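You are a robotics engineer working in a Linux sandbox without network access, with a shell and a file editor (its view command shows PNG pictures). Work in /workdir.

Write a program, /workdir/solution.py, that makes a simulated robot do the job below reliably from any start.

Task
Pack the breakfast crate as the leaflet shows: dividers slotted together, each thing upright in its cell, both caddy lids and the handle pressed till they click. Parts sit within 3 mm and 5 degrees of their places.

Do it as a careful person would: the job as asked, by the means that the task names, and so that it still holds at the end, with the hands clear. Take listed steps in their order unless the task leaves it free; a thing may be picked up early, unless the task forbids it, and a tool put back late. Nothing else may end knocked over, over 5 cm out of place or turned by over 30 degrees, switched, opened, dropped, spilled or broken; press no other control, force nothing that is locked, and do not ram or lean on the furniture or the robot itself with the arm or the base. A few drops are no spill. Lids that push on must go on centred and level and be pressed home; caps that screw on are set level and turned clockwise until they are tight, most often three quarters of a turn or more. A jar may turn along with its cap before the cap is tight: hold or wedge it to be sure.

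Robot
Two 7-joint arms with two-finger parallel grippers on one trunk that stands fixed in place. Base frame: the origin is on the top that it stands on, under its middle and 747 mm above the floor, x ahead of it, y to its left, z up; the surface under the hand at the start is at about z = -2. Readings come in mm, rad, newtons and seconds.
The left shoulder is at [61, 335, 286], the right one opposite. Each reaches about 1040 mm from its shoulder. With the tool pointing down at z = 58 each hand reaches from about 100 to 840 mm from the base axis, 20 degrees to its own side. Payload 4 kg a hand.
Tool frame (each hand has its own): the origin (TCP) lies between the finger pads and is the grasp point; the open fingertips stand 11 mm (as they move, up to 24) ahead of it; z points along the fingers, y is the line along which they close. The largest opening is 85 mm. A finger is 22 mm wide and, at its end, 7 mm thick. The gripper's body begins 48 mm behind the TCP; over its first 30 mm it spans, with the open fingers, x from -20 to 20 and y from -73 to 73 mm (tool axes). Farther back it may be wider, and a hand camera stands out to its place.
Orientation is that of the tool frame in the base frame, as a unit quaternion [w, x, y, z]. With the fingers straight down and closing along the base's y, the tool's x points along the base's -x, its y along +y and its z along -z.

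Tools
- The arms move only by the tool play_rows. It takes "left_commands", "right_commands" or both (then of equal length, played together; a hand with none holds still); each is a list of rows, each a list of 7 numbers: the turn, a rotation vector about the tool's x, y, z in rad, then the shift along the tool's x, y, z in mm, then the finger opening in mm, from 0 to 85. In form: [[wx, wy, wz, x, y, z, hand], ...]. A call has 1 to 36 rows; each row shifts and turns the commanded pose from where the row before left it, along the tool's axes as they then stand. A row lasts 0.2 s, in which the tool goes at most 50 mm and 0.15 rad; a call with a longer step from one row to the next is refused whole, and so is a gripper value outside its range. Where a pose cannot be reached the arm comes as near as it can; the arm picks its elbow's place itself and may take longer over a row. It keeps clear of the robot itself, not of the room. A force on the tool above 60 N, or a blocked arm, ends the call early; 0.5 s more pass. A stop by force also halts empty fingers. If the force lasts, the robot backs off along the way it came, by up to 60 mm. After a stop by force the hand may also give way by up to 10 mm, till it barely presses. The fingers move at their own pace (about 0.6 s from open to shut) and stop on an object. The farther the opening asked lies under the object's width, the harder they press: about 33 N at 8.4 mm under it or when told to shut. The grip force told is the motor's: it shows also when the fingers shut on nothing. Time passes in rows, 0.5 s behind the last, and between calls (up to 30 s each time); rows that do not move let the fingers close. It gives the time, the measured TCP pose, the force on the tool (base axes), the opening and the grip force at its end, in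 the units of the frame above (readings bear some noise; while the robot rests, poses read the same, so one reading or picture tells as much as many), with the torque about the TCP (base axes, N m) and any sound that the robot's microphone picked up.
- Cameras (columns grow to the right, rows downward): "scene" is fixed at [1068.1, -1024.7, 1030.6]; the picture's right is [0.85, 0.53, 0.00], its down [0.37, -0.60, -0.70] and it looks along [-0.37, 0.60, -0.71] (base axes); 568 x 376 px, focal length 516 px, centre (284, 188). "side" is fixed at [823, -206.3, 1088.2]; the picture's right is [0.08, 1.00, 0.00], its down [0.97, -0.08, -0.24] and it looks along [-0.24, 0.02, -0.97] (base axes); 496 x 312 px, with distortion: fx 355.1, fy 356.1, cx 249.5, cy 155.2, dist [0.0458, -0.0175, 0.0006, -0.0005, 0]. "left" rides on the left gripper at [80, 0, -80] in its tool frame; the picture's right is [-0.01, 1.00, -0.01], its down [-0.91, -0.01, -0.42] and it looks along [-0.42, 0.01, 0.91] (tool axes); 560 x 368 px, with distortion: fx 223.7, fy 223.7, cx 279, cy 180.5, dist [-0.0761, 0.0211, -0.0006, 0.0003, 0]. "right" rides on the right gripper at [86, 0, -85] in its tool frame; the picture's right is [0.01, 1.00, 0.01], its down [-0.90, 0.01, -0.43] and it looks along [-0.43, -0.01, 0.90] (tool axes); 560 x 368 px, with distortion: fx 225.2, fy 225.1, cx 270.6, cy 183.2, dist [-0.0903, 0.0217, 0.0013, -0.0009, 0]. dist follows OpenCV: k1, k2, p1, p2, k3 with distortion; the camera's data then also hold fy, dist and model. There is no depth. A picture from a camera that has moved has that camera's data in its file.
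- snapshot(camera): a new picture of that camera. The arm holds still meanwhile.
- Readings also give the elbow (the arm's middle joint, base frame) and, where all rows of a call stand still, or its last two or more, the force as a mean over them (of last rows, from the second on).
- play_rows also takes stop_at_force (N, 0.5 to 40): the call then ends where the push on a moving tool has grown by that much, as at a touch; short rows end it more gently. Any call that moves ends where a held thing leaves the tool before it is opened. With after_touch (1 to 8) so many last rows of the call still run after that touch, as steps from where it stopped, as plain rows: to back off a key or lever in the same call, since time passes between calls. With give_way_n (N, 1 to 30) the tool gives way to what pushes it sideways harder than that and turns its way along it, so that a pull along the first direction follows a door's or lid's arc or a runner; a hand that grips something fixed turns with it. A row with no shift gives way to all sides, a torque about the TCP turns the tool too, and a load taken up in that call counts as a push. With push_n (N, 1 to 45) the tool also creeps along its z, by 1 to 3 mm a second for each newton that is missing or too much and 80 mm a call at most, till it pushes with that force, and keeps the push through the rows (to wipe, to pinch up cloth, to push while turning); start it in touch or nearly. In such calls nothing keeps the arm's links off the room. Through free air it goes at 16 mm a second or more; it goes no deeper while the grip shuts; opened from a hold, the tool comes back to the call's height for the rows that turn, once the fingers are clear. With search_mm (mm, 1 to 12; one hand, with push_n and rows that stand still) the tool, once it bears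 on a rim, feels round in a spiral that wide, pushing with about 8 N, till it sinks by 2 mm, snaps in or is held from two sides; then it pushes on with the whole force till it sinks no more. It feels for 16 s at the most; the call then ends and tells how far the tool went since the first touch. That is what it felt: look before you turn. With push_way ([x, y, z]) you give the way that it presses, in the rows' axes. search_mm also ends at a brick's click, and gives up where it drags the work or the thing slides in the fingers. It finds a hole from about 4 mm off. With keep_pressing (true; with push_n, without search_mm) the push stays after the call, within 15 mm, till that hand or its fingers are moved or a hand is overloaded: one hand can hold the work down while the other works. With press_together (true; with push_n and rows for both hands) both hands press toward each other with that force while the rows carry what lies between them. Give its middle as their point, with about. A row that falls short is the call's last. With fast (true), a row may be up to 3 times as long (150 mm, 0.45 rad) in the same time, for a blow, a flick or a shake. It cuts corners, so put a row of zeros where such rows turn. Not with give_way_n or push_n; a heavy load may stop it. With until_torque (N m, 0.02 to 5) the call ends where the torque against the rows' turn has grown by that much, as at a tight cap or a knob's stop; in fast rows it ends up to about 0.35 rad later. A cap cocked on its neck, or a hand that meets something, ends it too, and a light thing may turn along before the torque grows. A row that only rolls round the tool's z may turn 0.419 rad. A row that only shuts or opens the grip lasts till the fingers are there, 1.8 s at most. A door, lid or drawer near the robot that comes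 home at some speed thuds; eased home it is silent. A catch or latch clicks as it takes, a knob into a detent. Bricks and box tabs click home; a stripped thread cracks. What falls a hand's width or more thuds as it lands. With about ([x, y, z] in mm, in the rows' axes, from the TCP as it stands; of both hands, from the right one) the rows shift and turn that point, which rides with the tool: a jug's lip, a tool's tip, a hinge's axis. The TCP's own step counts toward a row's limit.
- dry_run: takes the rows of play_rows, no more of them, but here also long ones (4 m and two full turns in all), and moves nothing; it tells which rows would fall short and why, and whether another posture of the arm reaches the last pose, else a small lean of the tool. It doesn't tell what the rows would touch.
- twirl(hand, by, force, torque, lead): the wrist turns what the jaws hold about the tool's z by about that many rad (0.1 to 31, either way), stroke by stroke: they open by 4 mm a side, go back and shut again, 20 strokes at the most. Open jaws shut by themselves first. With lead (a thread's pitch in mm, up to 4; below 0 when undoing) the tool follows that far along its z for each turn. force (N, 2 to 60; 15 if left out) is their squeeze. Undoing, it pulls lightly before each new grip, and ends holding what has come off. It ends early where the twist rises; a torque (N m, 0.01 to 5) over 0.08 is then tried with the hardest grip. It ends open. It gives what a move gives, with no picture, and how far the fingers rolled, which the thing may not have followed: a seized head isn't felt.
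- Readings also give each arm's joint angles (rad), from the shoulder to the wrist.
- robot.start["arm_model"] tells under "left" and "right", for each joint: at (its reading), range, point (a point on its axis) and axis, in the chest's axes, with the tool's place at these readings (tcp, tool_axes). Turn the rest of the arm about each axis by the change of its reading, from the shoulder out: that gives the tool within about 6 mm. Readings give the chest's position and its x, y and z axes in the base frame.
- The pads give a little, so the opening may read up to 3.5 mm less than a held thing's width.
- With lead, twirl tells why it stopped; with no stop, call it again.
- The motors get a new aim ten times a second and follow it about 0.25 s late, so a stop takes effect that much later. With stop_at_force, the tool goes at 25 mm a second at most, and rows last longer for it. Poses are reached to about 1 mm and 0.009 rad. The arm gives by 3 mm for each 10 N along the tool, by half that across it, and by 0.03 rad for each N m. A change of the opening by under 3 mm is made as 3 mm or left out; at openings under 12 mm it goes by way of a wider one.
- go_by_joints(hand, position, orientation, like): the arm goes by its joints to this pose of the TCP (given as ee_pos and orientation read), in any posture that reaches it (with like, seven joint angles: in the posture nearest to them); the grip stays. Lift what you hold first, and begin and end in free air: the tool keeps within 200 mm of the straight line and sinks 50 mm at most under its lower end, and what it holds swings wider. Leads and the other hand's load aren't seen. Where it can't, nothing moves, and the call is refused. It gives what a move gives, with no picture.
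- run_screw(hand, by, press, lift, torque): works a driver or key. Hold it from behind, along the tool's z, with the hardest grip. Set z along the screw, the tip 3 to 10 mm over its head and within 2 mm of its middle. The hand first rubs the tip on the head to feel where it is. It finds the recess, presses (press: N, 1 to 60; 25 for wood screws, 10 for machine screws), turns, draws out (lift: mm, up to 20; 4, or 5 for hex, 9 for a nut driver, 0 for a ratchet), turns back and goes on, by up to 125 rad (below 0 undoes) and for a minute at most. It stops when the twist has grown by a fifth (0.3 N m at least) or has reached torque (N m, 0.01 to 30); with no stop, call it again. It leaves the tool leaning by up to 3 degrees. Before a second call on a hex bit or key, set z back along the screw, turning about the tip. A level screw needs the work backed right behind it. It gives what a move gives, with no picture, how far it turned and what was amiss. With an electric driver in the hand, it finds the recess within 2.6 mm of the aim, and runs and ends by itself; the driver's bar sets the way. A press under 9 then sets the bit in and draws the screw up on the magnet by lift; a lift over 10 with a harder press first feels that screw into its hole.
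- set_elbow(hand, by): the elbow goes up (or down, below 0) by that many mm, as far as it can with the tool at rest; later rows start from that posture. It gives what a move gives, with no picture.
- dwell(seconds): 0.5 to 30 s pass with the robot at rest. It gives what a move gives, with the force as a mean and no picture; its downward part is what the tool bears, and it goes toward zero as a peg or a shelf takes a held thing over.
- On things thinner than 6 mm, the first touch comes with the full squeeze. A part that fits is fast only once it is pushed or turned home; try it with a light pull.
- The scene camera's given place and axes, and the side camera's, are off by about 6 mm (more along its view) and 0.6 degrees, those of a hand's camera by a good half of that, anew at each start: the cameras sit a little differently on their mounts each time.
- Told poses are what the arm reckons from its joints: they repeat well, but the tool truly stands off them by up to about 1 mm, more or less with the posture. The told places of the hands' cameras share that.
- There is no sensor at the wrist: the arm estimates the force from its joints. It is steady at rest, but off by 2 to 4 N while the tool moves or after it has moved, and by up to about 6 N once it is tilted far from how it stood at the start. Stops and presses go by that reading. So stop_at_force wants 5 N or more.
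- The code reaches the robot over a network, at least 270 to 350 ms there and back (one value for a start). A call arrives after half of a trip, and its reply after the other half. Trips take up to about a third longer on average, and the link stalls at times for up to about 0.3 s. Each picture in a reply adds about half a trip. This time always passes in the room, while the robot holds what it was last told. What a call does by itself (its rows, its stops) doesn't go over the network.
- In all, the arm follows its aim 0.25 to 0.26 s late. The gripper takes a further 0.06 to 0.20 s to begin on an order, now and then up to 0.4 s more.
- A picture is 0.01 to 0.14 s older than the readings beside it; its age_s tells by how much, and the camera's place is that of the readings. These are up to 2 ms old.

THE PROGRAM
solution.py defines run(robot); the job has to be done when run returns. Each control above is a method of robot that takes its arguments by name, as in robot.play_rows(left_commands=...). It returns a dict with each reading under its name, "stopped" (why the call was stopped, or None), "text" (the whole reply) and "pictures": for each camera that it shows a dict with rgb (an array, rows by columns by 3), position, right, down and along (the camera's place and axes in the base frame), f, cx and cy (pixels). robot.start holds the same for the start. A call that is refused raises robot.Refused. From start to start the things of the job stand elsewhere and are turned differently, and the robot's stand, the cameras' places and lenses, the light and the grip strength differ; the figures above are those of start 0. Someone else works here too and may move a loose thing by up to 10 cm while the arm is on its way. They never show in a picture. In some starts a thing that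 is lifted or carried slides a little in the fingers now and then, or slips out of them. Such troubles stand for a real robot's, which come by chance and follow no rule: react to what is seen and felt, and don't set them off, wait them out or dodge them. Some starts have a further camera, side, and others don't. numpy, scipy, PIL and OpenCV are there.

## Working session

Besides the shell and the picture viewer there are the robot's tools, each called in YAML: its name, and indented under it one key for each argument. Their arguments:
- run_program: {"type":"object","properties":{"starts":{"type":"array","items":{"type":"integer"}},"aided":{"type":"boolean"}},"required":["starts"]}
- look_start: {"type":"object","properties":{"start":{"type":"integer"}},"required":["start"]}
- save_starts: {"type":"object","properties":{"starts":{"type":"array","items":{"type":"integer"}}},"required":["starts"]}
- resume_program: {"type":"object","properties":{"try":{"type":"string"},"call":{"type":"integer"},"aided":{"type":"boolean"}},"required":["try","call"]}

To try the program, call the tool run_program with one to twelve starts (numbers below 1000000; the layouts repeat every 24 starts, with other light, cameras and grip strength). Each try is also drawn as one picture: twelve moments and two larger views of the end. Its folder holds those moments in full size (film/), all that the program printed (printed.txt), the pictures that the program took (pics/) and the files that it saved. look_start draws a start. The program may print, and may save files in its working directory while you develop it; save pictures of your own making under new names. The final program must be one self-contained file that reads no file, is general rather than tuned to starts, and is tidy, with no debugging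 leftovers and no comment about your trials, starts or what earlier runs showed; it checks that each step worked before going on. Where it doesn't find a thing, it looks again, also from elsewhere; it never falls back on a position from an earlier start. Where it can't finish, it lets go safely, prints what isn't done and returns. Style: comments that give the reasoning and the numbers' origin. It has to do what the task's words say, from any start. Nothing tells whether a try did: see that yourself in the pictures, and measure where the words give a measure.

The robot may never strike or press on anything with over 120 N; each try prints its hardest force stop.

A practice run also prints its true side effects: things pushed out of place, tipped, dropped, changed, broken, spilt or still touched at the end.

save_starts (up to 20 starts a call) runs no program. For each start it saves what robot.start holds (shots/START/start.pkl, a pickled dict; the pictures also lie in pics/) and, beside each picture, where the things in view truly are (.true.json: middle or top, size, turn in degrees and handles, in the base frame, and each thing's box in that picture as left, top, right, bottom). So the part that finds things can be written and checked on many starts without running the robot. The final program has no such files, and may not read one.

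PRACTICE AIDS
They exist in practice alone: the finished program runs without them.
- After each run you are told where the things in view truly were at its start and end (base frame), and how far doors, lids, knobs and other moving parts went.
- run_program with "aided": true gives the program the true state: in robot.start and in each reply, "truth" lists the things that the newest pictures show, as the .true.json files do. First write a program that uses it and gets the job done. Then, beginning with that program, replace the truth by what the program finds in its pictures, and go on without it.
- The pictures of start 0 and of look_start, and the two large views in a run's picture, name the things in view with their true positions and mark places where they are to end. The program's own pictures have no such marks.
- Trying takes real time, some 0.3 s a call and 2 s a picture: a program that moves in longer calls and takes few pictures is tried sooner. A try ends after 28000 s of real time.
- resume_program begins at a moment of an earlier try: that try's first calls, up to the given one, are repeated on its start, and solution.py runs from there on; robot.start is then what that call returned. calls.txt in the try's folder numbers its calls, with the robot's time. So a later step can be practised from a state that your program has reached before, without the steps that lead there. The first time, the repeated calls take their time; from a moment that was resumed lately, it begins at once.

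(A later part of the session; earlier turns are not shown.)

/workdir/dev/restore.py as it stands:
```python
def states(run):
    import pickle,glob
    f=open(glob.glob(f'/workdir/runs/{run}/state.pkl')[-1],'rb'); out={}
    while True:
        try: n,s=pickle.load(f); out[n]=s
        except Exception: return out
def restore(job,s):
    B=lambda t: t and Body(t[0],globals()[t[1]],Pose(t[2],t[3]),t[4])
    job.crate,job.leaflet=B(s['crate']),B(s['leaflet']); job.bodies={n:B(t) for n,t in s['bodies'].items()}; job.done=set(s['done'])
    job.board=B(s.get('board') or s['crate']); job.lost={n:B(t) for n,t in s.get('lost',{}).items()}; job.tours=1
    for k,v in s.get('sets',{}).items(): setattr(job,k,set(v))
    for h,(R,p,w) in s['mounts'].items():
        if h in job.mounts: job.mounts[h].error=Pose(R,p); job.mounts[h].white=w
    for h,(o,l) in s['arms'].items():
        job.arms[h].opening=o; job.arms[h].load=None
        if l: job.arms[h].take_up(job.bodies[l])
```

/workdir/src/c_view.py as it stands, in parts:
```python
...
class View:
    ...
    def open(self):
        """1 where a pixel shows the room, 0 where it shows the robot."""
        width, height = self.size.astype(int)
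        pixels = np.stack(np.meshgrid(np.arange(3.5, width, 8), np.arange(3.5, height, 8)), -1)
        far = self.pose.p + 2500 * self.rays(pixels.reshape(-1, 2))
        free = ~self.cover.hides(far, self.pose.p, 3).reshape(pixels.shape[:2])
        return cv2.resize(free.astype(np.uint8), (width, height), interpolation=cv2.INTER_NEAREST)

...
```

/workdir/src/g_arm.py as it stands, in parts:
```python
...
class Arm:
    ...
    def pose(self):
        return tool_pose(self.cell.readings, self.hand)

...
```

```bash
cd /workdir && cat mk.sh && ls src dev | head -150 && wc -l src/*.py && cat dev/final.py
```

```text
#!/bin/bash
# mk.sh runner [run call mode]
cd /workdir
{ cat src/*.py; if [ -n "$2" ]; then echo "RESUME=('$2',$3,'${4:-state}')"; else echo "RESUME=None"; fi; cat dev/restore.py dev/rec.py dev/$1.py; } > solution.py
cd /tmp && python -c "import sys; sys.path.insert(0,'/workdir'); sys.dont_write_bytecode=True; import solution"
dev:
L.py
acc.py
calls.py
cam0.py
crops.py
downs.py
dr.sh
ed.py
ends.txt
final.py
lg.sh
lib0.py
mock.py
odd.py
rec.py
restore.py
run0.py
run1.py
run2.py
run3.py
run4.py
run4_old.py
run5.py
see.py
show.py
story.sh
survey_run.py
t1.py
t10.py
t11.py
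t12.py
t13.py
t14.py
t15.py
t16.py
t17.py
t18.py
t19.py
t2.py
t20.py
t21.py
t22.py
t3.py
t30.py
t4.py
t40.py
t41.py
t42.py
t43.py
t44.py
t5.py
t50.py
t51.py
t52.py
t53.py
t54.py
t55.py
t56.py
t57.py
t58.py
t59.py
t6.py
t60.py
t61.py
t62.py
t63.py
t64.py
t65.py
t66.py
t67.py
t68.py
t69.py
t7.py
t70.py
t71.py
t72.py
t73.py
t8.py
t80.py
t81.py
t82.py
t83.py
t9.py

src:
a_geom.py
b_hand.py
c_view.py
d_shapes.py
e_find.py
f_round.py
g_arm.py
h_grasp.py
i_job.py
j_job.py
   219 src/a_geom.py
    89 src/b_hand.py
   261 src/c_view.py
   204 src/d_shapes.py
    70 src/e_find.py
   413 src/f_round.py
   406 src/g_arm.py
   105 src/h_grasp.py
   264 src/i_job.py
   459 src/j_job.py
  2490 total
import glob, re, ast, sys
parts=[]
for f in sorted(glob.glob('/workdir/src/*.py')):
    s=''.join(l for l in open(f) if '#DBG' not in l)
    parts.append(s.strip('\n'))
s='\n\n\n'.join(parts)+'\n'
s=s.replace('    @property\n\n    def other','    @property\n    def other')
s=re.sub(r'\n{4,}','\n\n\n',s)
ast.parse(s)
open(sys.argv[1] if len(sys.argv)>1 else '/workdir/solution.py','w').write(s)
print(len(s.splitlines()),'lines; long:',[k+1 for k,l in enumerate(s.splitlines()) if len(l)>120], 'trailing', [k+1 for k,l in enumerate(s.splitlines()) if l!=l.rstrip()])
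# unused names
t=ast.parse(s)
loads={n.id for n in ast.walk(t) if isinstance(n,ast.Name) and isinstance(n.ctx,ast.Load)}|{n.attr for n in ast.walk(t) if isinstance(n,ast.Attribute) and isinstance(n.ctx,ast.Load)}
for n in ast.walk(t):
    if isinstance(n,(ast.FunctionDef,ast.ClassDef)) and n.name not in loads and not n.name.startswith('__'): print('unused def',n.name)
    if isinstance(n,ast.Attribute) and isinstance(n.ctx,ast.Store) and n.attr not in loads: print('unused attr',n.attr,n.lineno)
    if isinstance(n,ast.FunctionDef):
        ld={m.id for m in ast.walk(n) if isinstance(m,ast.Name) and isinstance(m.ctx,ast.Load)}
        st={m.id for m in ast.walk(n) if isinstance(m,ast.Name) and isinstance(m.ctx,ast.Store)}|{a.arg for a in n.args.args}
        if u:=st-ld-{'_','self'}: print('unused local',n.name,u)
for n in t.body:
    if isinstance(n,ast.Assign):
        for m in ast.walk(n):
            if isinstance(m,ast.Name) and isinstance(m.ctx,ast.Store) and m.id not in loads: print('unused global',m.id)
import builtins
defined={n.id for n in ast.walk(t) if isinstance(n,ast.Name) and isinstance(n.ctx,ast.Store)}|{n.name for n in ast.walk(t) if isinstance(n,(ast.FunctionDef,ast.ClassDef,ast.ExceptHandler))}|{n.arg for n in ast.walk(t) if isinstance(n,ast.arg)}|{(a.asname or a.name) for n in ast.walk(t) if isinstance(n,(ast.Import,ast.ImportFrom)) for a in n.names}|set(dir(builtins))
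print('undefined',{n.id for n in ast.walk(t) if isinstance(n,ast.Name)}-defined)
```

```bash
cd /workdir && python dev/final.py && cat src/i_job.py
```

```text
2456 lines; long: [1933] trailing []
undefined set()


# ----------------------------------------------------------------------------------------------
# The job
# ----------------------------------------------------------------------------------------------

# The leaflet's steps in their order. Each part has its place in the crate's frame: x, y, z and turn.
STEPS = [
    {"long divider 1": (-30, 0, FLOOR, 90), "long divider 2": (30, 0, FLOOR, 90)},
    {"short divider 1": (0, -60, FLOOR, 0), "short divider 2": (0, 0, FLOOR, 0), "short divider 3": (0, 60, FLOOR, 0)},
    {"milk": (-60, -90, FLOOR, 0), "orange juice": (-60, -30, FLOOR, 0),
     "berry juice": (-60, 30, FLOOR, 0), "water": (-60, 90, FLOOR, 0)},
    {"tea": (0, -90, FLOOR, 0), "muesli": (0, -30, FLOOR, 0),
     "biscuits": (0, 30, FLOOR, 0), "coffee": (0, 90, FLOOR, 0)},
    {"tea lid": (0, -90, FLOOR + LID_SEAT, 0), "coffee lid": (0, 90, FLOOR + LID_SEAT, 0)},
    {"jam": (60, -90, FLOOR, 0), "salt": (60, -30, FLOOR, 0),
     "pepper": (60, 30, FLOOR, 0), "honey": (60, 90, FLOOR, 0)},
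    {"handle": (0, 0, 13, 90)}]
PLACES = {name: place for step in STEPS for name, place in step.items()}
SHAPES = {name: ROUND[name][0] if name in ROUND else {"long": LONG, "short": SHORT, "handle": HANDLE}[name.split()[0]]
          for name in PLACES}


def needed_for(name):
    """What must be done before a part: the dividers of earlier steps, a lid's caddy, and for the handle all else."""
    earlier = itertools.chain(*itertools.takewhile(lambda step: name not in step, STEPS))
    return {other for other in earlier if "divider" in other or name in (other + " lid", "handle")}


def propped(bar, place, heights):
    """A divider or the handle over its place, with either end raised by each of the heights."""
    return [bar.at(place * Pose(rot((a - b) / (2 * bar.shape.half) * EY), (0, 0, (a + b) / 2)))
            for a, b in itertools.product(heights, repeat=2)]


# Where the hands look from at first, in the crate's frame: eye, aim on the table, heading of the camera's side.
# Each hand sees the crate at three turns of its wrist, which its calibration needs.
SURVEY = {
    "left": [((150, 0, 280), (20, 0), 0), ((-20, 30, 280), (-20, 30), 0), ((0, 230, 280), (0, 50), 90),
             ((30, 520, 330), (30, 330), 90), ((130, 400, 340), (50, 380), 0), ((110, 250, 300), (40, 250), 0),
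             ((30, 150, 310), (30, 350), -90), ((0, -60, 280), (0, 40), -90)],
    "right": [((0, -520, 320), (0, -370), -90), ((0, -250, 280), (0, -70), -90), ((170, 0, 280), (40, 0), 0),
              ((200, -250, 320), (110, -250), 0), ((200, -470, 320), (110, -450), 0),
              ((-40, -420, 320), (-170, -420), 0), ((-40, -200, 320), (-170, -220), 0),
              ((-20, -10, 300), (-110, 0), 0), ((0, 60, 280), (0, -40), 90), ((0, -200, 320), (0, -380), 90)]}


class Lookout(Cell):
    """Finds and measures the parts."""

    def __init__(self, robot):
        super().__init__(robot)
        self.vouched = set()    # parts that one picture doubted and several then showed in the same place
        self.tours = 0

    def loose(self):
        held = [arm.load for arm in self.arms.values()]
        return [body for name, body in self.bodies.items() if name not in self.packed and body not in held]

    def tour(self):
        """Both hands look over the whole table, each time from somewhat other places."""
        frame, views = self.board.pose, {}
        aside = 50 * level(2.4 * self.tours) * (self.tours > 0)
        self.tours += 1
        for hand, arm in self.arms.items():
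            arm.other.park()
            views[hand] = [arm.look() for eye, aim, yaw in SURVEY[hand]
                           if arm.face(frame(eye) + aside, frame((*aim, 0)), heading(frame.x) + yaw * DEG)]
        return views

    def look_around(self, point):
        """Pictures of a spot from all sides, by the free hand that is better placed."""
        arm = min(self.arms.values(), key=lambda arm: (bool(arm.load), abs(norm(point - SHOULDER[arm.hand]) - 480)))
        arm.other.park()
        yaw, spot = heading(point - SHOULDER[arm.hand]), vec(*point[:2], self.board.pose.p[2])
        return [arm.look() for turn in vec(0, 90, 180, 270) * DEG
                if arm.face(spot + 130 * level(yaw + turn) + 290 * UP, spot, yaw + np.sin(turn))]

    def gauge(self, crate, views):
        """Calibrates the hands' cameras on a roughly known crate. Returns it measured; None if it isn't there."""
        if min(map(len, views.values())) < 4:
            return None
        both = views["left"] + views["right"]
        fingers = [finger_view(views[hand], arm.camera) for hand, arm in self.arms.items()]
        for _ in range(2):
            crate = sharpen_crate(crate, both)
            calibrate(crate, both, fingers)
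        # Over 0.75 of its outline lies on edges where it truly is, and about 0.5 where its rim's edges are mixed up.
        return crate if support(crate, both)[0] > 0.62 else None

    def survey(self):
        """Finds the crate, the leaflet and the parts."""
        for arm in self.arms.values():
            arm.unroll()
        # If the first pictures don't show the crate, the hands look for it over the middle of their reach.
        self.board = find_crate(list(self.first_views.values())) or Body("crate", CRATE, MID_REACH, 1.0)
        for _ in range(3):
            views = self.tour()
            both = views["left"] + views["right"]
            self.crate = self.gauge(self.board, views)
            if self.crate:
                break
            self.board = find_crate(both) or self.board
        else:
            raise Trouble("the crate isn't in sight")
        self.board = self.crate.at(self.crate.pose)
        self.leaflet = find_leaflet(self.board, both)
        for hand in HANDS:
            set_white(self.leaflet, views[hand])
        self.find(set(PLACES) - set(ROUND), views["left"], self.board.point(20, 300, 0), 260)
        self.find(ROUND, views["right"] + views["left"][:1], self.board.point(-20, -220, 0), 470)

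    def find(self, names, views, middle, reach):
        """Enters those of the named parts that are missing and that the pictures show near a point."""
        names = [name for name in PLACES if name in names and name not in self.bodies]
        for kinds in ((HANDLE,), (LONG, SHORT)):
            shapes = [SHAPES[name] for name in names if SHAPES[name] in kinds]
            for body in find_bars(shapes, self.board, views, middle, reach, self.known()) if shapes else ():
                body.name = next(name for name in names if SHAPES[name] is body.shape and name not in self.bodies)
                self.bodies[body.name] = body
        if names := [name for name in names if name in ROUND]:
            found = find_round(names, self.board, self.leaflet, views, middle, reach, self.known(), self.carried)
            self.bodies.update({body.name: body for body in found})

    def find_at_place(self, body, views):
        """Enters a lost part if it has dropped onto its place. There it may have caught at one end or at both."""
        place, others = self.place_of(body.name), self.around()
        if body.name in ROUND:
            tries = [body.at(place.shifted(z * UP)) for z in (0, 5, 10)]
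        else:
            tries = propped(body, place, range(0, 45, 11))
        for guess in tries:
            shift_search(guess, views, (8, 8, 0), 1, others, guess.pose.R)
            fit(guess, views, others, (5, 3, 2, 1.5), frame=Pose(guess.pose.R, guess.middle))
        best = max(tries, key=lambda guess: evidence(guess, views, others))
        print("   at place", body.name, place.local(best.pose.p).round(1), (rotvec(place.R.T @ best.pose.R) / DEG).round(), round(rating(best, views, others), 2))  #DBG
        if rating(best, views, others) > 0.55:
            self.bodies[body.name] = best

    def doubted(self, views, point, reach):
        """The loose parts near a point that the pictures should show at their places, but don't."""
        def missed(body):
            others = self.around(body)
            seen = fit(body.at(body.pose), views, others, (3, 2), "xy")
            if 20 < support(seen, views, others)[1] and rating(seen, views, others) < .5: print("   weak", body.name, round(rating(seen, views, others), 2), np.round(support(seen, views, others, 1.3), 2))  #DBG
            return support(seen, views, others)[1] > 20 and rating(seen, views, others) < 0.38

        return [body for body in self.loose() if norm((body.middle - point)[:2]) < reach and missed(body)]

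    def search(self, name):
        """Looks for lost parts where they were last and, if the named one is still missing, everywhere."""
        while self.lost:
            point = next(iter(self.lost.values())).middle
            views = self.look_around(point)
            for body in self.doubted(views, point, 200):
                self.lose(body)
            near = [self.lost.pop(n) for n, old in list(self.lost.items()) if norm((old.middle - point)[:2]) < 200]
            for old in near:
                if norm((old.middle - self.place_of(old.name).p)[:2]) < 20:
                    self.find_at_place(old, views)
            self.find(PLACES, views, point, 300)
            for old in near:
                print("   searched", old.name, old.pose.p.round(), "->", old.name in self.bodies and (self.bodies[old.name].pose.p.round(), round(self.bodies[old.name].tilt / DEG)))  #DBG
                if old.name in self.bodies and norm(self.bodies[old.name].middle - old.middle) < 5:
                    self.vouched.add(old.name)
        if name not in self.bodies:
            views = [view for some in self.tour().values() for view in some]
            for body in self.loose():
                if body in self.doubted(best_views(views, body.middle, 5), body.middle, 1):
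                    del self.bodies[body.name]
            for y in (-300, 300):
                self.find(PLACES, views, self.board.point(-20, y, 0), 450)
        if name not in self.bodies:
            raise Trouble("it isn't in sight")

    def crate_as_seen(self, guess, views):
        """Fits the crate near a guessed pose to one hand's pictures. Returns its outline's share on edges, and its pose.

        An arm errs by 1 mm either way with its posture, so the crate may seem up to 2 mm higher or lower than at first.
        Where only two of its walls are in sight any height would fit, so each mm has to gain 2 % of the outline.
        """
        others, tries = self.around(self.crate), []
        for rise in np.linspace(-2.4, 2.4, 7):
            crate = self.crate.at(Pose(guess.R, (*guess.p[:2], self.board.pose.p[2] + rise)))
            share = support(fit(crate, views, others, (2.5, 1.5, 1), "xyY"), views, others)[0]
            tries.append((share - 0.02 * abs(rise), crate.pose))
        return max(tries, key=lambda pair: pair[0])

    def look_at_crate(self, arm):
        """A picture from each hand. The crate, with all in it, is put where the working arm sees it, and the other
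        picture is moved to agree: that takes out the arms' own errors, and the crate's creeping under pushes."""
        views, others = [arm.look(), arm.other.look()], self.around(self.crate)
        both = shift_search(self.crate.at(self.crate.pose), views, (6, 6, 0), 1.5, others)
        fit(both, views, others, (3, 2), "xyY")
        shares, poses = zip(*(self.crate_as_seen(both.pose, [view]) for view in views))
        print("    anchor", arm.hand, *[np.r_[self.crate.pose.local(c.p)[:2], c.p[2] - self.board.pose.p[2]].round(1) for c in poses], np.round(shares, 2))  #DBG
        if shares[0] < 0.5:
            self.look_round_crate()
            raise Trouble("the crate isn't where it was")
        self.move_crate(poses[0])
        views[1].told = poses[0] * poses[1].inverse() * views[1].told
        return views[:1 + (shares[1] > 0.5)]

    def look_round_crate(self):
        """Pictures of the crate from all sides, in which it is found anew."""
        views, old = self.look_around(self.crate.middle), self.crate.pose
        guesses, others = [self.crate.at(old)], self.around(self.crate)
        if found := find_crate(views):
            turn = wrap(2 * (heading(found.pose.x) - heading(old.x))) / 2
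            guesses.append(self.crate.at(Pose(rot(turn * UP) @ old.R, (*found.pose.p[:2], old.p[2]))))
        tries = [self.crate_as_seen(shift_search(crate, views, (8, 8, 0), 2, others).pose, views) for crate in guesses]
        self.move_crate(max(tries, key=lambda pair: pair[0])[1])
        return views

    def move_crate(self, pose):
        change, self.crate.pose = pose * self.crate.pose.inverse(), pose
        for name in self.packed:
            self.bodies[name].pose = change * self.bodies[name].pose

    def measure_load(self, arm, views):
        """Finds how a part sits in the fingers. It can only shift and turn in the plane of the pads."""
        body, pads, others, free = arm.load, backed(arm.pose, -12), self.around(arm.load), "xzP"
        if body.shape is HANDLE:        # its round bar can also roll between the pads
            pads, free = Pose(body.pose.R, body.point(0, 0, HANDLE_BAR)), "xzPR"
        before = body.pose  #DBG

        def fitted(guess):      # in the air, only a fifth of an outline meets edges by chance
            return evidence(fit(guess, views, others, (4, 2, 1, 1), free, pads), views, others, 1, 0.2)

        tries = [(1.2 * fitted(body), body.pose)]      # mostly it hasn't slid
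        for turn, axis in itertools.product(range(-24, 25, 4), (pads.y, pads.x)[:len(free) - 2]):
            slid = body.at(body.pose.turned(rot(turn * DEG * axis), pads.p))
            tries.append((fitted(shift_search(slid, views, (9, 0, 24), 1.5, others, pads.R)), slid.pose))
        body.pose = max(tries, key=lambda pair: pair[0])[1]
        print("    load", pads.local((body.pose * before.inverse())(pads.p)).round(1), round((rotvec(body.pose.R @ before.R.T) @ pads.y) / DEG, 1), [np.round(support(body, [v], others), 2).tolist() for v in views], "slid" * (body.pose is not tries[0][1]), round(max([t[0] for t in tries[1:]]) / tries[0][0], 2))  #DBG
        arm.take_up(body)

    def measure_packed(self, name, views):
        """Fits a part that stands in the crate. Returns how far it is off its place: endless if it isn't there."""
        body, place = self.bodies[name], self.place_of(name)
        others = self.around(*self.group(name))
        if name in ROUND:
            shape = LID_ON_CADDY if body.shape is LID else body.shape
            seen = Body(name, shape, Pose(place.R, (*body.pose.p[:2], place.p[2])), body.scale)
            fit(shift_search(seen, views, (7, 7, 0), 1, others), views, others, (2, 1, 1), "xy")
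        else:       # a divider or the handle may stand proud at either end
            tries = propped(body, place, (0, 2.5, 5, 7.5, RIM - FLOOR))
            seen = max((fit(guess, views, others, (2, 1), "y", place) for guess in tries),
                       key=lambda guess: evidence(guess, views, others, 1, 0.2))
        print("    packed", name, place.local(seen.pose.p).round(1), round(seen.tilt / DEG, 1), [np.round(support(seen, [v], others, 1.3), 2).tolist() for v in views], round(rating(seen, views, others), 2))  #DBG
        if support(seen, views, others, 1.3)[0] < 0.45:
            return np.inf
        for part in self.group(name):
            part.pose = self.place_of(part.name).shifted((seen.pose.p - place.p) * (name in ROUND))
        ends = -body.shape.half, body.shape.half
        return max(norm(seen.point(x, 0, 0) - body.at(place).point(x, 0, 0)) for x in ends)

    def group(self, name):
        """A part, and with a lid its caddy."""
        return [self.bodies[part] for part in {name, name.removesuffix(" lid")}]

    def place_of(self, name):
        x, y, z, turn = PLACES[name]
        return Pose(self.crate.pose.R @ rot(turn * DEG * UP), self.crate.point(x, y, z))
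```

```bash
cd /workdir && sed -n 1,250p src/j_job.py
```

```text
class Job(Lookout):
    """Handles the parts."""

    def __init__(self, robot):
        super().__init__(robot)
        self.done = set()
        self.failed = []        # tool poses of grasps that didn't work

    # Picking up

    def seats(self, name, step):
        """A part's place, in the turns that it may have there."""
        return [self.place_of(name) * Pose(rot(a * DEG * UP)) for a in range(0, 360, step if name in ROUND else 180)]

    def rated(self, arm, body, grasps):
        """(merit, grasp), counting in how awkward it will be to put the part in its place when it is held so."""
        costs, seats = {}, self.seats(body.name, 30)
        for grasp in grasps:
            hold = grasp.pose.inverse()
            key = (*hold.p.round(), *hold.z.round(2))
            if key not in costs:
                costs[key] = min(effort(arm.hand, seat * grasp.pose) for seat in seats) if by_top(hold) else 0
            yield grasp.merit - min(costs[key], 12), grasp

    def grasp_choices(self, bodies, *without):
        """(merit, (arm, body, grasp)) for any of the bodies, the best first."""
        obstacles = {body: self.obstacles(body, *without).near(body.middle, 450) for body in bodies}
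        options = []
        for body, arm in itertools.product(bodies, self.arms.values()):
            for merit, grasp in self.rated(arm, body, grasps_of(body)):
                pose = body.pose * grasp.pose
                crossing = max(0, -arm.side * self.board.pose.local(pose.p)[1]) / 150       # each arm has its own side
                cost = effort(arm.hand, pose) + crossing + 2 * sum(alike(pose, other) for other in self.failed)
                if cost < np.inf:
                    options.append((merit - cost, (arm, body, grasp)))

        def deduction(option):
            _, body, grasp = option
            return cramp(room_for(body.pose * grasp.pose, grasp.opening, grasp.width, obstacles[body]))

        return best_first(options, deduction)

    def best_merit(self, bodies, *without):
        return next(self.grasp_choices(bodies, *without), [-99])[0]

    def blockers(self, bodies, merit):
        """One or two loose parts that are worth moving aside for a better grasp; each move counts as 4 in merit."""
        near = [b for b in self.loose() if b not in bodies and min(norm(b.middle - a.middle) for a in bodies) < 160]
        for count in range(1, min(int(-merit / 5), len(near), 2) + 1):
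            merits = {some: min(self.best_merit(bodies, *some), self.best_merit(some))
                      for some in itertools.combinations(near, count)}
            print("  merit", round(merit, 1), {"+".join(b.name for b in some): round(g, 1) for some, g in merits.items() if g > merit})  #DBG
            if max(merits.values()) > merit + 4 * count:
                return list(max(merits, key=merits.get))
        return []

    def fetch(self, name, insist):
        """Picks a part up; of dividers, the one that is easiest to get at. Returns the arm that has it."""
        bodies = [self.bodies[name]] if name in ROUND else [b for b in self.loose() if b.shape is SHAPES[name]]
        strays = [body for body in self.loose() if over_crate(self.crate, body.middle)]     # these can't wait
        bodies = [body for body in bodies if body in strays] or bodies
        merit = self.best_merit(bodies)
        if merit < -5 and name in ROUND and not (insist or strays):
            raise Trouble("it is hard to get at, and waits")
        in_the_way = [body for body in strays if body not in bodies] or self.blockers(bodies, merit)
        while in_the_way:
            arm = self.pick(in_the_way)
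            choices = itertools.islice(self.grasp_choices(bodies, *in_the_way), 1)
            in_the_way.remove(arm.load)
            self.set_down(arm, *(hand_solids(85).placed(body.pose * grasp.pose) for _, (_, body, grasp) in choices))
        arm = self.pick(bodies)
        twin = self.bodies[name]
        twin.name, arm.load.name = arm.load.name, name
        self.bodies.update({twin.name: twin, name: arm.load})
        return arm

    def pick(self, bodies):
        tried = {arm: [] for arm in self.arms.values()}
        for _, (arm, body, grasp) in self.grasp_choices(bodies):
            pose = body.pose * grasp.pose
            if len(tried[arm]) == 4 or any(alike(pose, other) for other in tried[arm]):
                continue
            # It looks from above the tallest part if it can, in case one has been put here meanwhile.
            hovers = [backed(pose, back) for back in (np.clip(self.board.pose.p[2] + 142 - pose.p[2], 60, 120), 60)]
            hovers = [hover for hover in hovers if clearance([hover], 85, self.obstacles(body)) > 2]
            if not hovers:
                continue
            hover = min(hovers, key=lambda hover: max(strain(arm.hand, hover), 0.8))
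            print("  pick", body.name, arm.hand, round(_, 1), "room", round(room_for(pose, grasp.opening, grasp.width, self.obstacles(body)), 1), round(grasp.opening), grasp.pose.p.round(), pose.p.round(), pose.z.round(2))  #DBG
            arm.grip(85)
            if arm.reach(hover, [pose, pose.shifted(50 * UP)]):
                self.confirm(body, arm.look())
                self.close_on(arm, body, grasp)
                arm.take_up(body)
                arm.rise(50, 12)
                return arm
            tried[arm].append(pose)
        raise Trouble("no hand gets at it")

    def confirm(self, body, view):
        """Makes sure that a part and its neighbours are still there, and takes its place as this arm sees it."""
        seen = fit(body.at(body.pose), [view], self.around(body), (4, 2, 1), "xy" if body.name in ROUND else "xyY")
        print("    look", (seen.pose.p - body.pose.p).round(1), np.round(support(seen, [view], self.around(body)), 2), round(rating(seen, [view], self.around(body)), 2))  #DBG
        moved = {*self.doubted([view], body.middle, 180), *[body] * int(norm(seen.middle - body.middle) > 4)}
        if moved := [other for other in moved if other.name not in self.vouched]:
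            for other in moved:
                self.lose(other)
            raise Trouble(f"the {moved[0].name} isn't where it was")
        if norm(seen.middle - body.middle) <= 4:
            body.pose = seen.pose

    def close_on(self, arm, body, grasp):
        pose = backed(body.pose * grasp.pose, -grasp.rub)
        arm.grip(grasp.opening)
        arm.settle(backed(pose, 36))
        if arm.feel_to(pose) and pose.gap(arm.pose)[0] > 2:
            trouble = "the fingers met something on their way in"
        else:
            arm.settle(pose)
            arm.grip(0)
            print("    grip", arm.width, round(grasp.width, 1), pose.local(arm.pose.p).round(1), arm.force)  #DBG
            if max(grasp.width - 4, 2) < arm.width < grasp.width + 3:
                body.pose = arm.pose * grasp.pose.inverse()     # whichever gave way, it is now between the pads
                return
            trouble = f"the fingers closed to {arm.width:.0f} mm instead of {grasp.width:.0f}"
        self.failed.append(pose)
        arm.let_go(grasp.opening)
        if body in self.loose():
            self.lose(body)
        raise Trouble(trouble)

    def hand_over(self, giver):
        """A part that was picked up by its side goes to the other hand, which takes it by its top."""
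        taker, body, give = giver.other, giver.load, giver.hold.inverse()
        opening = giver.width + 16
        fingers = hand_solids(opening).placed(give)
        merits = ((merit + abs(g.pose.y @ give.y), g) for merit, g in self.rated(taker, body, top_grasps(body)))
        ranked = best_first(merits, lambda g: cramp(room_for(g.pose, g.opening, g.width, fingers) - 4))
        grasps = [grasp for _, grasp in itertools.islice(ranked, 2)]
        options = []
        for x, y, z in itertools.product((-40, 50), (-270, -135, 0, 135, 270), (200, 270)):
            spot = self.board.point(x, y, z)
            # Beside the crate if it can be, so that what slips doesn't fall into it.
            cost = 2 * (abs(y) < 200) + z / 50 + norm(spot - giver.pose.p) / 300
            for R in meeting_axes(give, grasps[0].pose):
                held = Pose(R, spot - R @ give.p)
                if (R @ (give.z - grasps[0].pose.z))[1] * giver.side < -0.5:
                    leans = sum(angle_between(R @ tool.z, -UP) ** 2 for tool in (give, grasps[0].pose))
                    options += [(-cost - 2 * leans, (held * give, held * grasp.pose, grasp)) for grasp in grasps]
        obstacles = self.obstacles(body)

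        def deduction(option):
            total = effort(giver.hand, option[0]) + effort(taker.hand, option[1])
            rooms = (clearance([pose, backed(pose, 70)], 85, obstacles, arm.cargo)
                     for pose, arm in zip(option, (giver, taker)))
            return total if total < np.inf and min(rooms) > 25 else np.inf

        tried = []
        for _, (offer, take, grasp) in best_first(options, deduction):
            if any(alike(offer, a) and alike(take, b) for a, b in tried):
                continue
            print("  meet", round(_, 1), self.board.pose.local(offer.p).round(), offer.z.round(2), take.z.round(2), "room", round(room_for(grasp.pose, grasp.opening, grasp.width, fingers), 1))  #DBG
            taker.grip(85)
            if giver.reach(offer, [backed(offer, 70)]) and taker.travel(backed(take, 70), [take]):
                break
            tried.append((offer, take))
            if len(tried) == 5:
                raise Trouble("the hands can't meet")
        else:
            raise Trouble("the hands can't meet")
        views = [giver.look(), taker.look()]
        self.measure_load(giver, views)
        self.close_on(taker, body, grasp)
        giver.load = None
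        taker.take_up(body)
        giver.let_go(opening, 70)
        return taker

    def set_down(self, arm, *keep_off):
        """Puts what an arm holds on a free spot: upright if it is held by its top, else lying."""
        body, board = arm.load, self.board
        things, obstacles = Solids.join([self.around(body), *keep_off]), self.obstacles(body)
        lean = turn_onto(body.pose.z, UP) if by_top(arm.hold) else turn_onto(arm.pose.z, -UP)
        level_body = rot((heading(board.pose.x) - heading(lean @ arm.pose.x)) * UP) @ lean @ body.pose.R
        options = []
        for x, y, turn in itertools.product((-60, 30, 120), (*range(-360, 361, 40), -432, 432), (0, 90, 180, 270)):
            laid = Pose(rot(turn * DEG * UP) @ level_body)
            points = laid(body.shape.cloud * body.scale)
            laid = laid.shifted(board.point(x, y, 0) - (*points.mean(0)[:2], points[:, 2].min()))
            below, on_board = ground(board, points + laid.p), board.pose.local(points + laid.p) / board.scale
            # Wholly on the board or wholly beside it, and not in front of it, where the table may end.
            if np.ptp(below) == 0 and on_board[:, 0].max() < BOARD_X[1] and RACK.distance(on_board).min() > 8:
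                pose = laid.shifted((below[0] - board.pose.p[2]) * UP) * arm.hold.inverse()
                room = things.distance(points + laid.p).min()
                if room > 12:
                    merit = min(room, 80) / 10 - norm(pose.p - arm.pose.p) / 150 - effort(arm.hand, pose)
                    options.append((merit, pose))
        opening = max(arm.width + 14, 16)
        for _, pose in itertools.islice(best_first(options, lambda p: cramp(clearance([p], opening, obstacles))), 6):
            print("  set down", body.name, board.pose.local(pose.p).round())  #DBG
            if arm.reach(pose.shifted(40 * UP), [pose]):
                arm.touch_down(pose)
                print("    down", (arm.pose.p - pose.p).round(1), arm.force)  #DBG
                if body.shape is HANDLE and by_top(arm.hold):
                    self.steady(arm)
                arm.let_go(max(opening, arm.opening))
                return
        raise Trouble("there is no free spot for it")

    def steady(self, arm):
        """The handle topples at a lean of 4 degrees, so the fingers stay round its bar till it is seen to stand free.

        In righting itself the bar moves by 10 mm at the most. If it has gone on to a finger, that pushes it back.
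        """
        handle, others, arm.load = arm.load, self.around(arm.load), None
        for opening in (arm.width + 6, 45):
            arm.grip(opening)
        for _ in range(3):
            handle.pose = arm.pose * arm.hold
            aside = arm.pose.local(shift_search(handle, [arm.look()], (0, 16, 0), 0.5, others, arm.pose.R).top)[1]
            print("    aside", round(aside, 1))  #DBG
            if abs(aside) < 12:
                return
            arm.go([arm.pose.shifted(-np.sign(aside) * way * arm.pose.y) for way in (abs(aside) + 11, 11)], 2)

    # Putting in

    def attend(self, name, choices, opening, height):
        """Brings an arm over a part's place, at the best of some (arm, pose), and the other to watch from aside."""
        obstacles = self.obstacles(*self.group(name))

        def deduction(choice):
            arm, pose = choice
            # The other hand watches from the front corner on its side, and sees most along the pads' normal.
            corner = self.crate.pose.R @ level(-arm.side * 50 * DEG)
            return (effort(arm.hand, pose) + cramp(room_for(pose, opening, opening, obstacles))
                    + 2 * abs(pose.x @ corner) + 0.3 * pose.gap(arm.pose)[1] + pose.gap(arm.pose)[0] / 30)

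        tried = []
        for _, (arm, pose) in best_first(((0, choice) for choice in choices), deduction):
            if not any(alike(pose, other) for other in tried) and len(tried) < 4:
                hover = pose.shifted(height * UP)
                if arm.crowded([hover, pose]):
                    self.watch(arm.other, name, pose)
                if arm.reach(hover, [pose]):
                    self.watch(arm.other, name, pose)
                    return arm, pose
                tried.append(pose)
```

```bash
cd /workdir && sed -n 250,460p src/j_job.py
```

```text
                tried.append(pose)
        raise Trouble("its place is out of reach")

    def watch(self, arm, name, worker):
        """Takes an arm's camera to where it sees a place in the crate, past the other hand that will work there."""
        target, aside = self.crate.point(*PLACES[name][:2], 75), 0.3
        if name == "handle":    # its roll in the fingers shows only where a leg is seen at a slant, not on edge
            target, aside = self.crate.point(0, arm.side * HANDLE_SPAN, 110), 0.6
        path = [planned_solids(arm.other.hand, worker.shifted(rise * UP)) for rise in (60, 0, 120)]
        screens = Solids.join([self.around(*self.group(name)), path[0]])
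        points = target + np.array([22 * level(a) + z * UP for a in range(6) for z in (-5, 15)])
        options = []
        for bearing, rise, distance in itertools.product(np.arange(0, 360, 15) * DEG, (33, 45), (270, 340)):
            eye = target + distance * (np.cos(rise * DEG) * level(bearing) + np.sin(rise * DEG) * UP)
            if level(bearing) @ self.crate.pose.y * arm.side > aside:
                merit = (3 * abs(level(bearing) @ worker.y) - 10 * screens.hides(points, eye).mean() - distance / 70
                         - rise / 15)
                for turn in range(-90, 91, 30):
                    pose = arm.viewpoint(eye, target, bearing + turn * DEG)
                    options.append((merit - abs(turn) / 90 - 0.5 * pose.gap(arm.pose)[1], pose))
        arm.take_post(options, Solids.join(path))

    def aim(self, arm):
        """Measures the crate and the part in the fingers. Returns the pose at which the part is to end."""
        body, views = arm.load, self.look_at_crate(arm)
        self.measure_load(arm, views)
        seat = self.place_of(body.name)
        if body.shape is LID and self.measure_packed(body.name.removesuffix(" lid"), views) < np.inf:
            seat.p[:2] = self.bodies[body.name.removesuffix(" lid")].pose.p[:2]
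        if body.name in ROUND:
            seat.R = turn_onto(body.pose.z, UP) @ body.pose.R
        elif seat.x @ body.pose.x < 0:
            seat.R = seat.R @ rot(np.pi * UP)
        return seat

    def put(self, arm):
        body, name = arm.load, arm.load.name
        opening = max(arm.width + 10, 16)
        entry = {LID: 12, HANDLE: 28, LONG: 33}.get(body.shape, 45)     # over its seat, where it begins to go in
        choices = [(arm, seat * arm.hold.inverse()) for seat in self.seats(name, 10)]
        _, pose = self.attend(name, choices, opening, entry + 20)
        for _ in range(3):
            seat, planned = self.aim(arm), pose
            pose = seat * arm.hold.inverse()
            if planned.gap(pose)[1] > 4 * DEG and clearance([pose], opening, self.obstacles(body)) < 0:
                raise Trouble("it has turned in the fingers")
            arm.settle(pose.shifted((entry + 7) * UP))
            if body.shape in (LONG, SHORT):
                arm.thread(seat)
                print("    threaded", seat.local(body.pose.p).round(1), arm.force)  #DBG
            arm.touch_down(pose)
            print("    down", seat.local(body.pose.p).round(1), arm.force)  #DBG
            for _ in range(2):
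                if arm.pose.p[2] - pose.p[2] > 3.5 and name not in self.clicked:
                    arm.stir(pose)
                    arm.touch_down(pose)
                    print("    down", seat.local(body.pose.p).round(1), arm.force)  #DBG
            if body.shape is HANDLE and arm.pose.p[2] - pose.p[2] < 4.5:
                arm.feel_to(pose.shifted(-10 * UP))     # legs that are beside their sockets sink on to the board
                print("    firm", seat.local(body.pose.p).round(1), arm.force)  #DBG
            # A divider that sticks deep in its grooves slides home once it is free; a pull would lift the crate.
            if -6 < arm.pose.p[2] - pose.p[2] < (15 if "divider" in name else 4.5) or name in self.clicked:
                self.packed.add(name)
                arm.let_go(opening)
                return
            arm.wiggle([pose.shifted((entry + 20) * UP)], 2)
        raise Trouble("it doesn't go in")

    def stand_over(self, name):
        """Brings the better placed arm, open, over a part in the crate. Returns it, and its grasp of the part."""
        body = self.bodies[name]
        grasps = top_grasps(body, [0])
        grasps = [grasp for grasp in grasps if grasp.merit == grasps[0].merit]
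        if "handle" in self.packed and name in ROUND and PLACES[name][0] == 0:
            for grasp in grasps:    # astride the bar, with the palm (48 mm behind the TCP) 6 mm over it
                grasp.pose.p[2] = body.pose.local(self.bodies["handle"].top)[2] - 42
        choices = {(arm, self.place_of(name) * grasp.pose): grasp for arm in self.arms.values() for grasp in grasps}
        arm, pose = self.attend(name, choices, grasps[0].opening, 65)
        arm.grip(85)
        return arm, choices[arm, pose]

    def press(self, name):
        """Presses a lid or the handle with the shut fingertips, harder each time, until it clicks."""
        arm, grasp = self.stand_over(name)
        body = self.bodies[name]
        arm.grip(0)
        pose = Pose((self.place_of(name) * grasp.pose).R, body.top + tip_reach(0) * UP)
        arm.settle(pose.shifted(10 * UP))
        arm.touch_down(pose)
        print("    on top", round(arm.pose.p[2] - tip_reach(0) - body.height - self.place_of(name).p[2], 1), arm.force)  #DBG
        for force in (15, 28, 40):
            top = arm.pose
            if abs(top.p[2] - pose.p[2]) > 5:       # it is cocked, or no longer there
                break
            # The arm gives, so its aim goes far deeper than its tips; the last two rows ease off after the stop.
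            depths = (*range(4, 37, 4), 28, 20)
            arm.play([top.shifted(-depth * UP) for depth in depths], stop_at_force=force, after_touch=2)
            print("    press", force, (arm.pose.p - top.p).round(1), arm.force)  #DBG
            arm.go([top.shifted(3 * UP)], 10)
            arm.touch_down(top)
            print("    on top", round(arm.pose.p[2] - tip_reach(0) - body.height - self.place_of(name).p[2], 1), arm.force)  #DBG
            if name in self.clicked:
                break
        arm.rise(50)
        if name not in self.clicked:
            self.packed.discard(name)       # so that it is taken off and set on afresh
            raise Trouble("it didn't click")

    def check(self, name):
        """Measures where a part sits, and moves a round thing that is off the middle of its cell.

        The cameras err by 0.6 mm as a rule and by 1.5 at the most, so it has to be seen well within the 3 mm that are
        allowed. A divider that isn't home is taken out again; a handle that has clicked is held by its sockets.
        """
        body = self.bodies[name]
        amiss = 3 if body.shape in (LONG, SHORT) else np.inf
        for limit in (1.2, 1.5, 1.8, 2.2):
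            arm, grasp = self.stand_over(name)
            if (off := self.measure_packed(name, self.look_at_crate(arm))) >= amiss:
                if (off := self.measure_packed(name, self.look_round_crate())) >= amiss:
                    self.lose(body)
                    raise Trouble("it isn't seen in its place")
                arm, grasp = self.stand_over(name)
            if off < limit or name not in ROUND:
                return
            self.close_on(arm, body, grasp)
            pose = self.place_of(name) * grasp.pose
            arm.settle(pose.shifted(1.2 * UP))
            arm.touch_down(pose)
            body.pose = arm.pose * grasp.pose.inverse()
            arm.let_go(grasp.opening)
        raise Trouble("it doesn't stay in the middle of its place")

    # The order of work

    def holder(self):
        return next((arm for arm in self.arms.values() if arm.load), None)

    def advance(self, name, insist):
        """Takes a part from where it is now to its place."""
        self.task, arm = name, self.holder()
        if arm and arm.load.name != name:
            self.set_down(arm)
        if not self.holder():
            self.search(name)
        if fresh := name not in self.packed:
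            self.clicked.discard(name)
            arm = self.holder() or self.fetch(name, insist)
            self.put(arm if by_top(arm.hold) else self.hand_over(arm))
        if SHAPES[name] in (HANDLE, LID) and (fresh or name not in self.clicked):
            self.press(name)
        self.check(name)

    def work(self, names):
        """Does the parts of one step, each in up to six tries."""
        waiting, tries = [name for name in names if needed_for(name) <= self.done], dict.fromkeys(names, 0)
        waiting = [name for name in waiting if name not in self.done]  #DBG
        while waiting:
            name = waiting.pop(0)
            print(name, self.readings["clock"])  #DBG
            try:
                self.advance(name, insist=tries[name] > 0 or not waiting)
                self.done.add(name)
            except (Trouble, self.robot.Refused) as trouble:
                print(f"{name}: {trouble}")
                tries[name] += 1
                tries[name] += 2 * ("in sight" in str(trouble))  #DBG
                # What is in the hand or has just been lost goes on, but for one break; else the others come first.
                goes_on = (self.holder() or name in self.lost) and tries[name] != 3
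                if tries[name] < 6:
                    waiting.insert(0 if goes_on else len(waiting), name)

    def review(self):
        """Measures again all that stands loose in its cell. Returns the names of what is no longer in place."""
        views = self.look_round_crate()
        names = [name for name in ROUND if name in self.done and name + " lid" not in self.packed]
        names = [name for name in names if self.measure_packed(name, views) > 1.8]
        self.done -= set(names)
        return names

    def pack(self):
        for step in STEPS[:-1]:
            self.work(step)
        self.work(self.review())
        self.work(STEPS[-1])
        self.work(self.review())

    def clear_hands(self):
        if arm := self.holder():
            try:
                self.set_down(arm)
            except Trouble:     # then it is lowered on the spot till it rests on something
                arm.feel_to(arm.pose.shifted(-arm.pose.p[2] * UP))
                arm.let_go(arm.width + 14)
        for arm in self.arms.values():
            arm.park()


def run(robot):
    job = Job(robot)
    for stage in (job.survey, job.pack, job.clear_hands):
        try:
            stage()
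        except Exception as trouble:        # whatever it is, the hands still have to let go safely
            print(f"Stopped: {trouble!r}")
            import traceback; print(traceback.format_exc())  #DBG
        if not job.leaflet:     # the table wasn't made out, so nothing was touched
            break
    undone = [name for name in PLACES if name not in job.done]
    print("Not done: " + ", ".join(undone) if undone else "The crate is packed.")
```

```bash
cd /workdir && PYTHONPATH=dev python - <<'E'
p='src/i_job.py'
s=open(p).read()
s=s.replace('''"""Fits the crate near a guessed pose to one hand's pictures. Returns its outline's share on edges, and its pose.''','''"""Fits the crate near a guess to one hand's pictures. Returns its outline's share on edges, and its pose.''')
open(p,'w').write(s)
E
python dev/final.py /workdir/final_next.py && ./mk.sh run1
```

```text
2456 lines; long: [] trailing []
undefined set()
```

run_program:
  starts: [174]

```text
start 174: the program ran to its end; ended at 1197 s after 701 calls; force stops 0; side effects: none; picture: runs/041_start174/film.png
truly, at the start (base frame, mm): long divider middle [450.0, 360.0, 22.0], turned 15.0 degrees; long divider middle [441.0, 392.0, 22.0], turned 15.0 degrees; short divider middle [475.0, 261.0, 22.0], turned 15.0 degrees; short divider middle [467.0, 294.0, 22.0], turned 15.0 degrees; short divider middle [458.0, 327.0, 22.0], turned 15.0 degrees; milk bottle middle [456.0, -329.0, 47.0], turned -116.0 degrees; orange juice bottle middle [651.0, 28.0, 56.0], turned -21.0 degrees; berry juice bottle middle [613.0, -80.0, 56.0], turned 143.0 degrees; water bottle middle [381.0, -48.0, 47.0], turned -87.0 degrees; tea caddy middle [469.0, -101.0, 38.0], turned -128.0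 degrees; muesli tube middle [422.0, -224.0, 37.0], turned 15.0 degrees; biscuit tube middle [507.0, -276.0, 45.0], turned 144.0 degrees; coffee caddy middle [626.0, -216.0, 38.0], turned -144.0 degrees; jam jar middle [719.0, -200.0, 32.0], turned 66.0 degrees; salt shaker middle [530.0, -171.0, 36.0], turned 173.0 degrees; pepper shaker middle [783.0, -288.0, 27.0], turned 108.0 degrees
truly, at the end (base frame, mm): long divider middle [518.0, 82.0, 28.0], turned -76.0 degrees; long divider middle [461.0, 68.0, 28.0], turned -76.0 degrees; short divider middle [489.0, 75.0, 28.0], turned 14.0 degrees; short divider middle [475.0, 132.0, 28.0], turned 14.0 degrees; short divider middle [504.0, 18.0, 28.0], turned 14.0 degrees; milk bottle middle [455.0, -23.0, 62.0], turned -142.0 degrees; orange juice bottle middle [440.0, 32.0, 62.0], turned -76.0 degrees; berry juice bottle middle [426.0, 89.0, 62.0], turned 91.0 degrees; water bottle middle [412.0, 146.0, 62.0], turned -152.0 degrees; tea caddy middle [511.0, -11.0, 44.0], turned 171.0 degrees; muesli tube middle [497.0, 46.0, 51.0], turned -21.0 degrees; biscuit tube middle [483.0, 104.0, 51.0], turned 108.0 degrees; coffee caddy middle [469.0, 160.0, 44.0], turned 168.0 degrees; jam jar middle [568.0, 5.0, 38.0], turned -156.0 degrees; salt shaker middle [554.0, 61.0, 41.0], turned 143.0 degrees; pepper shaker middle [540.0, 118.0, 41.0], turned 103.0 degrees
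undone []
```

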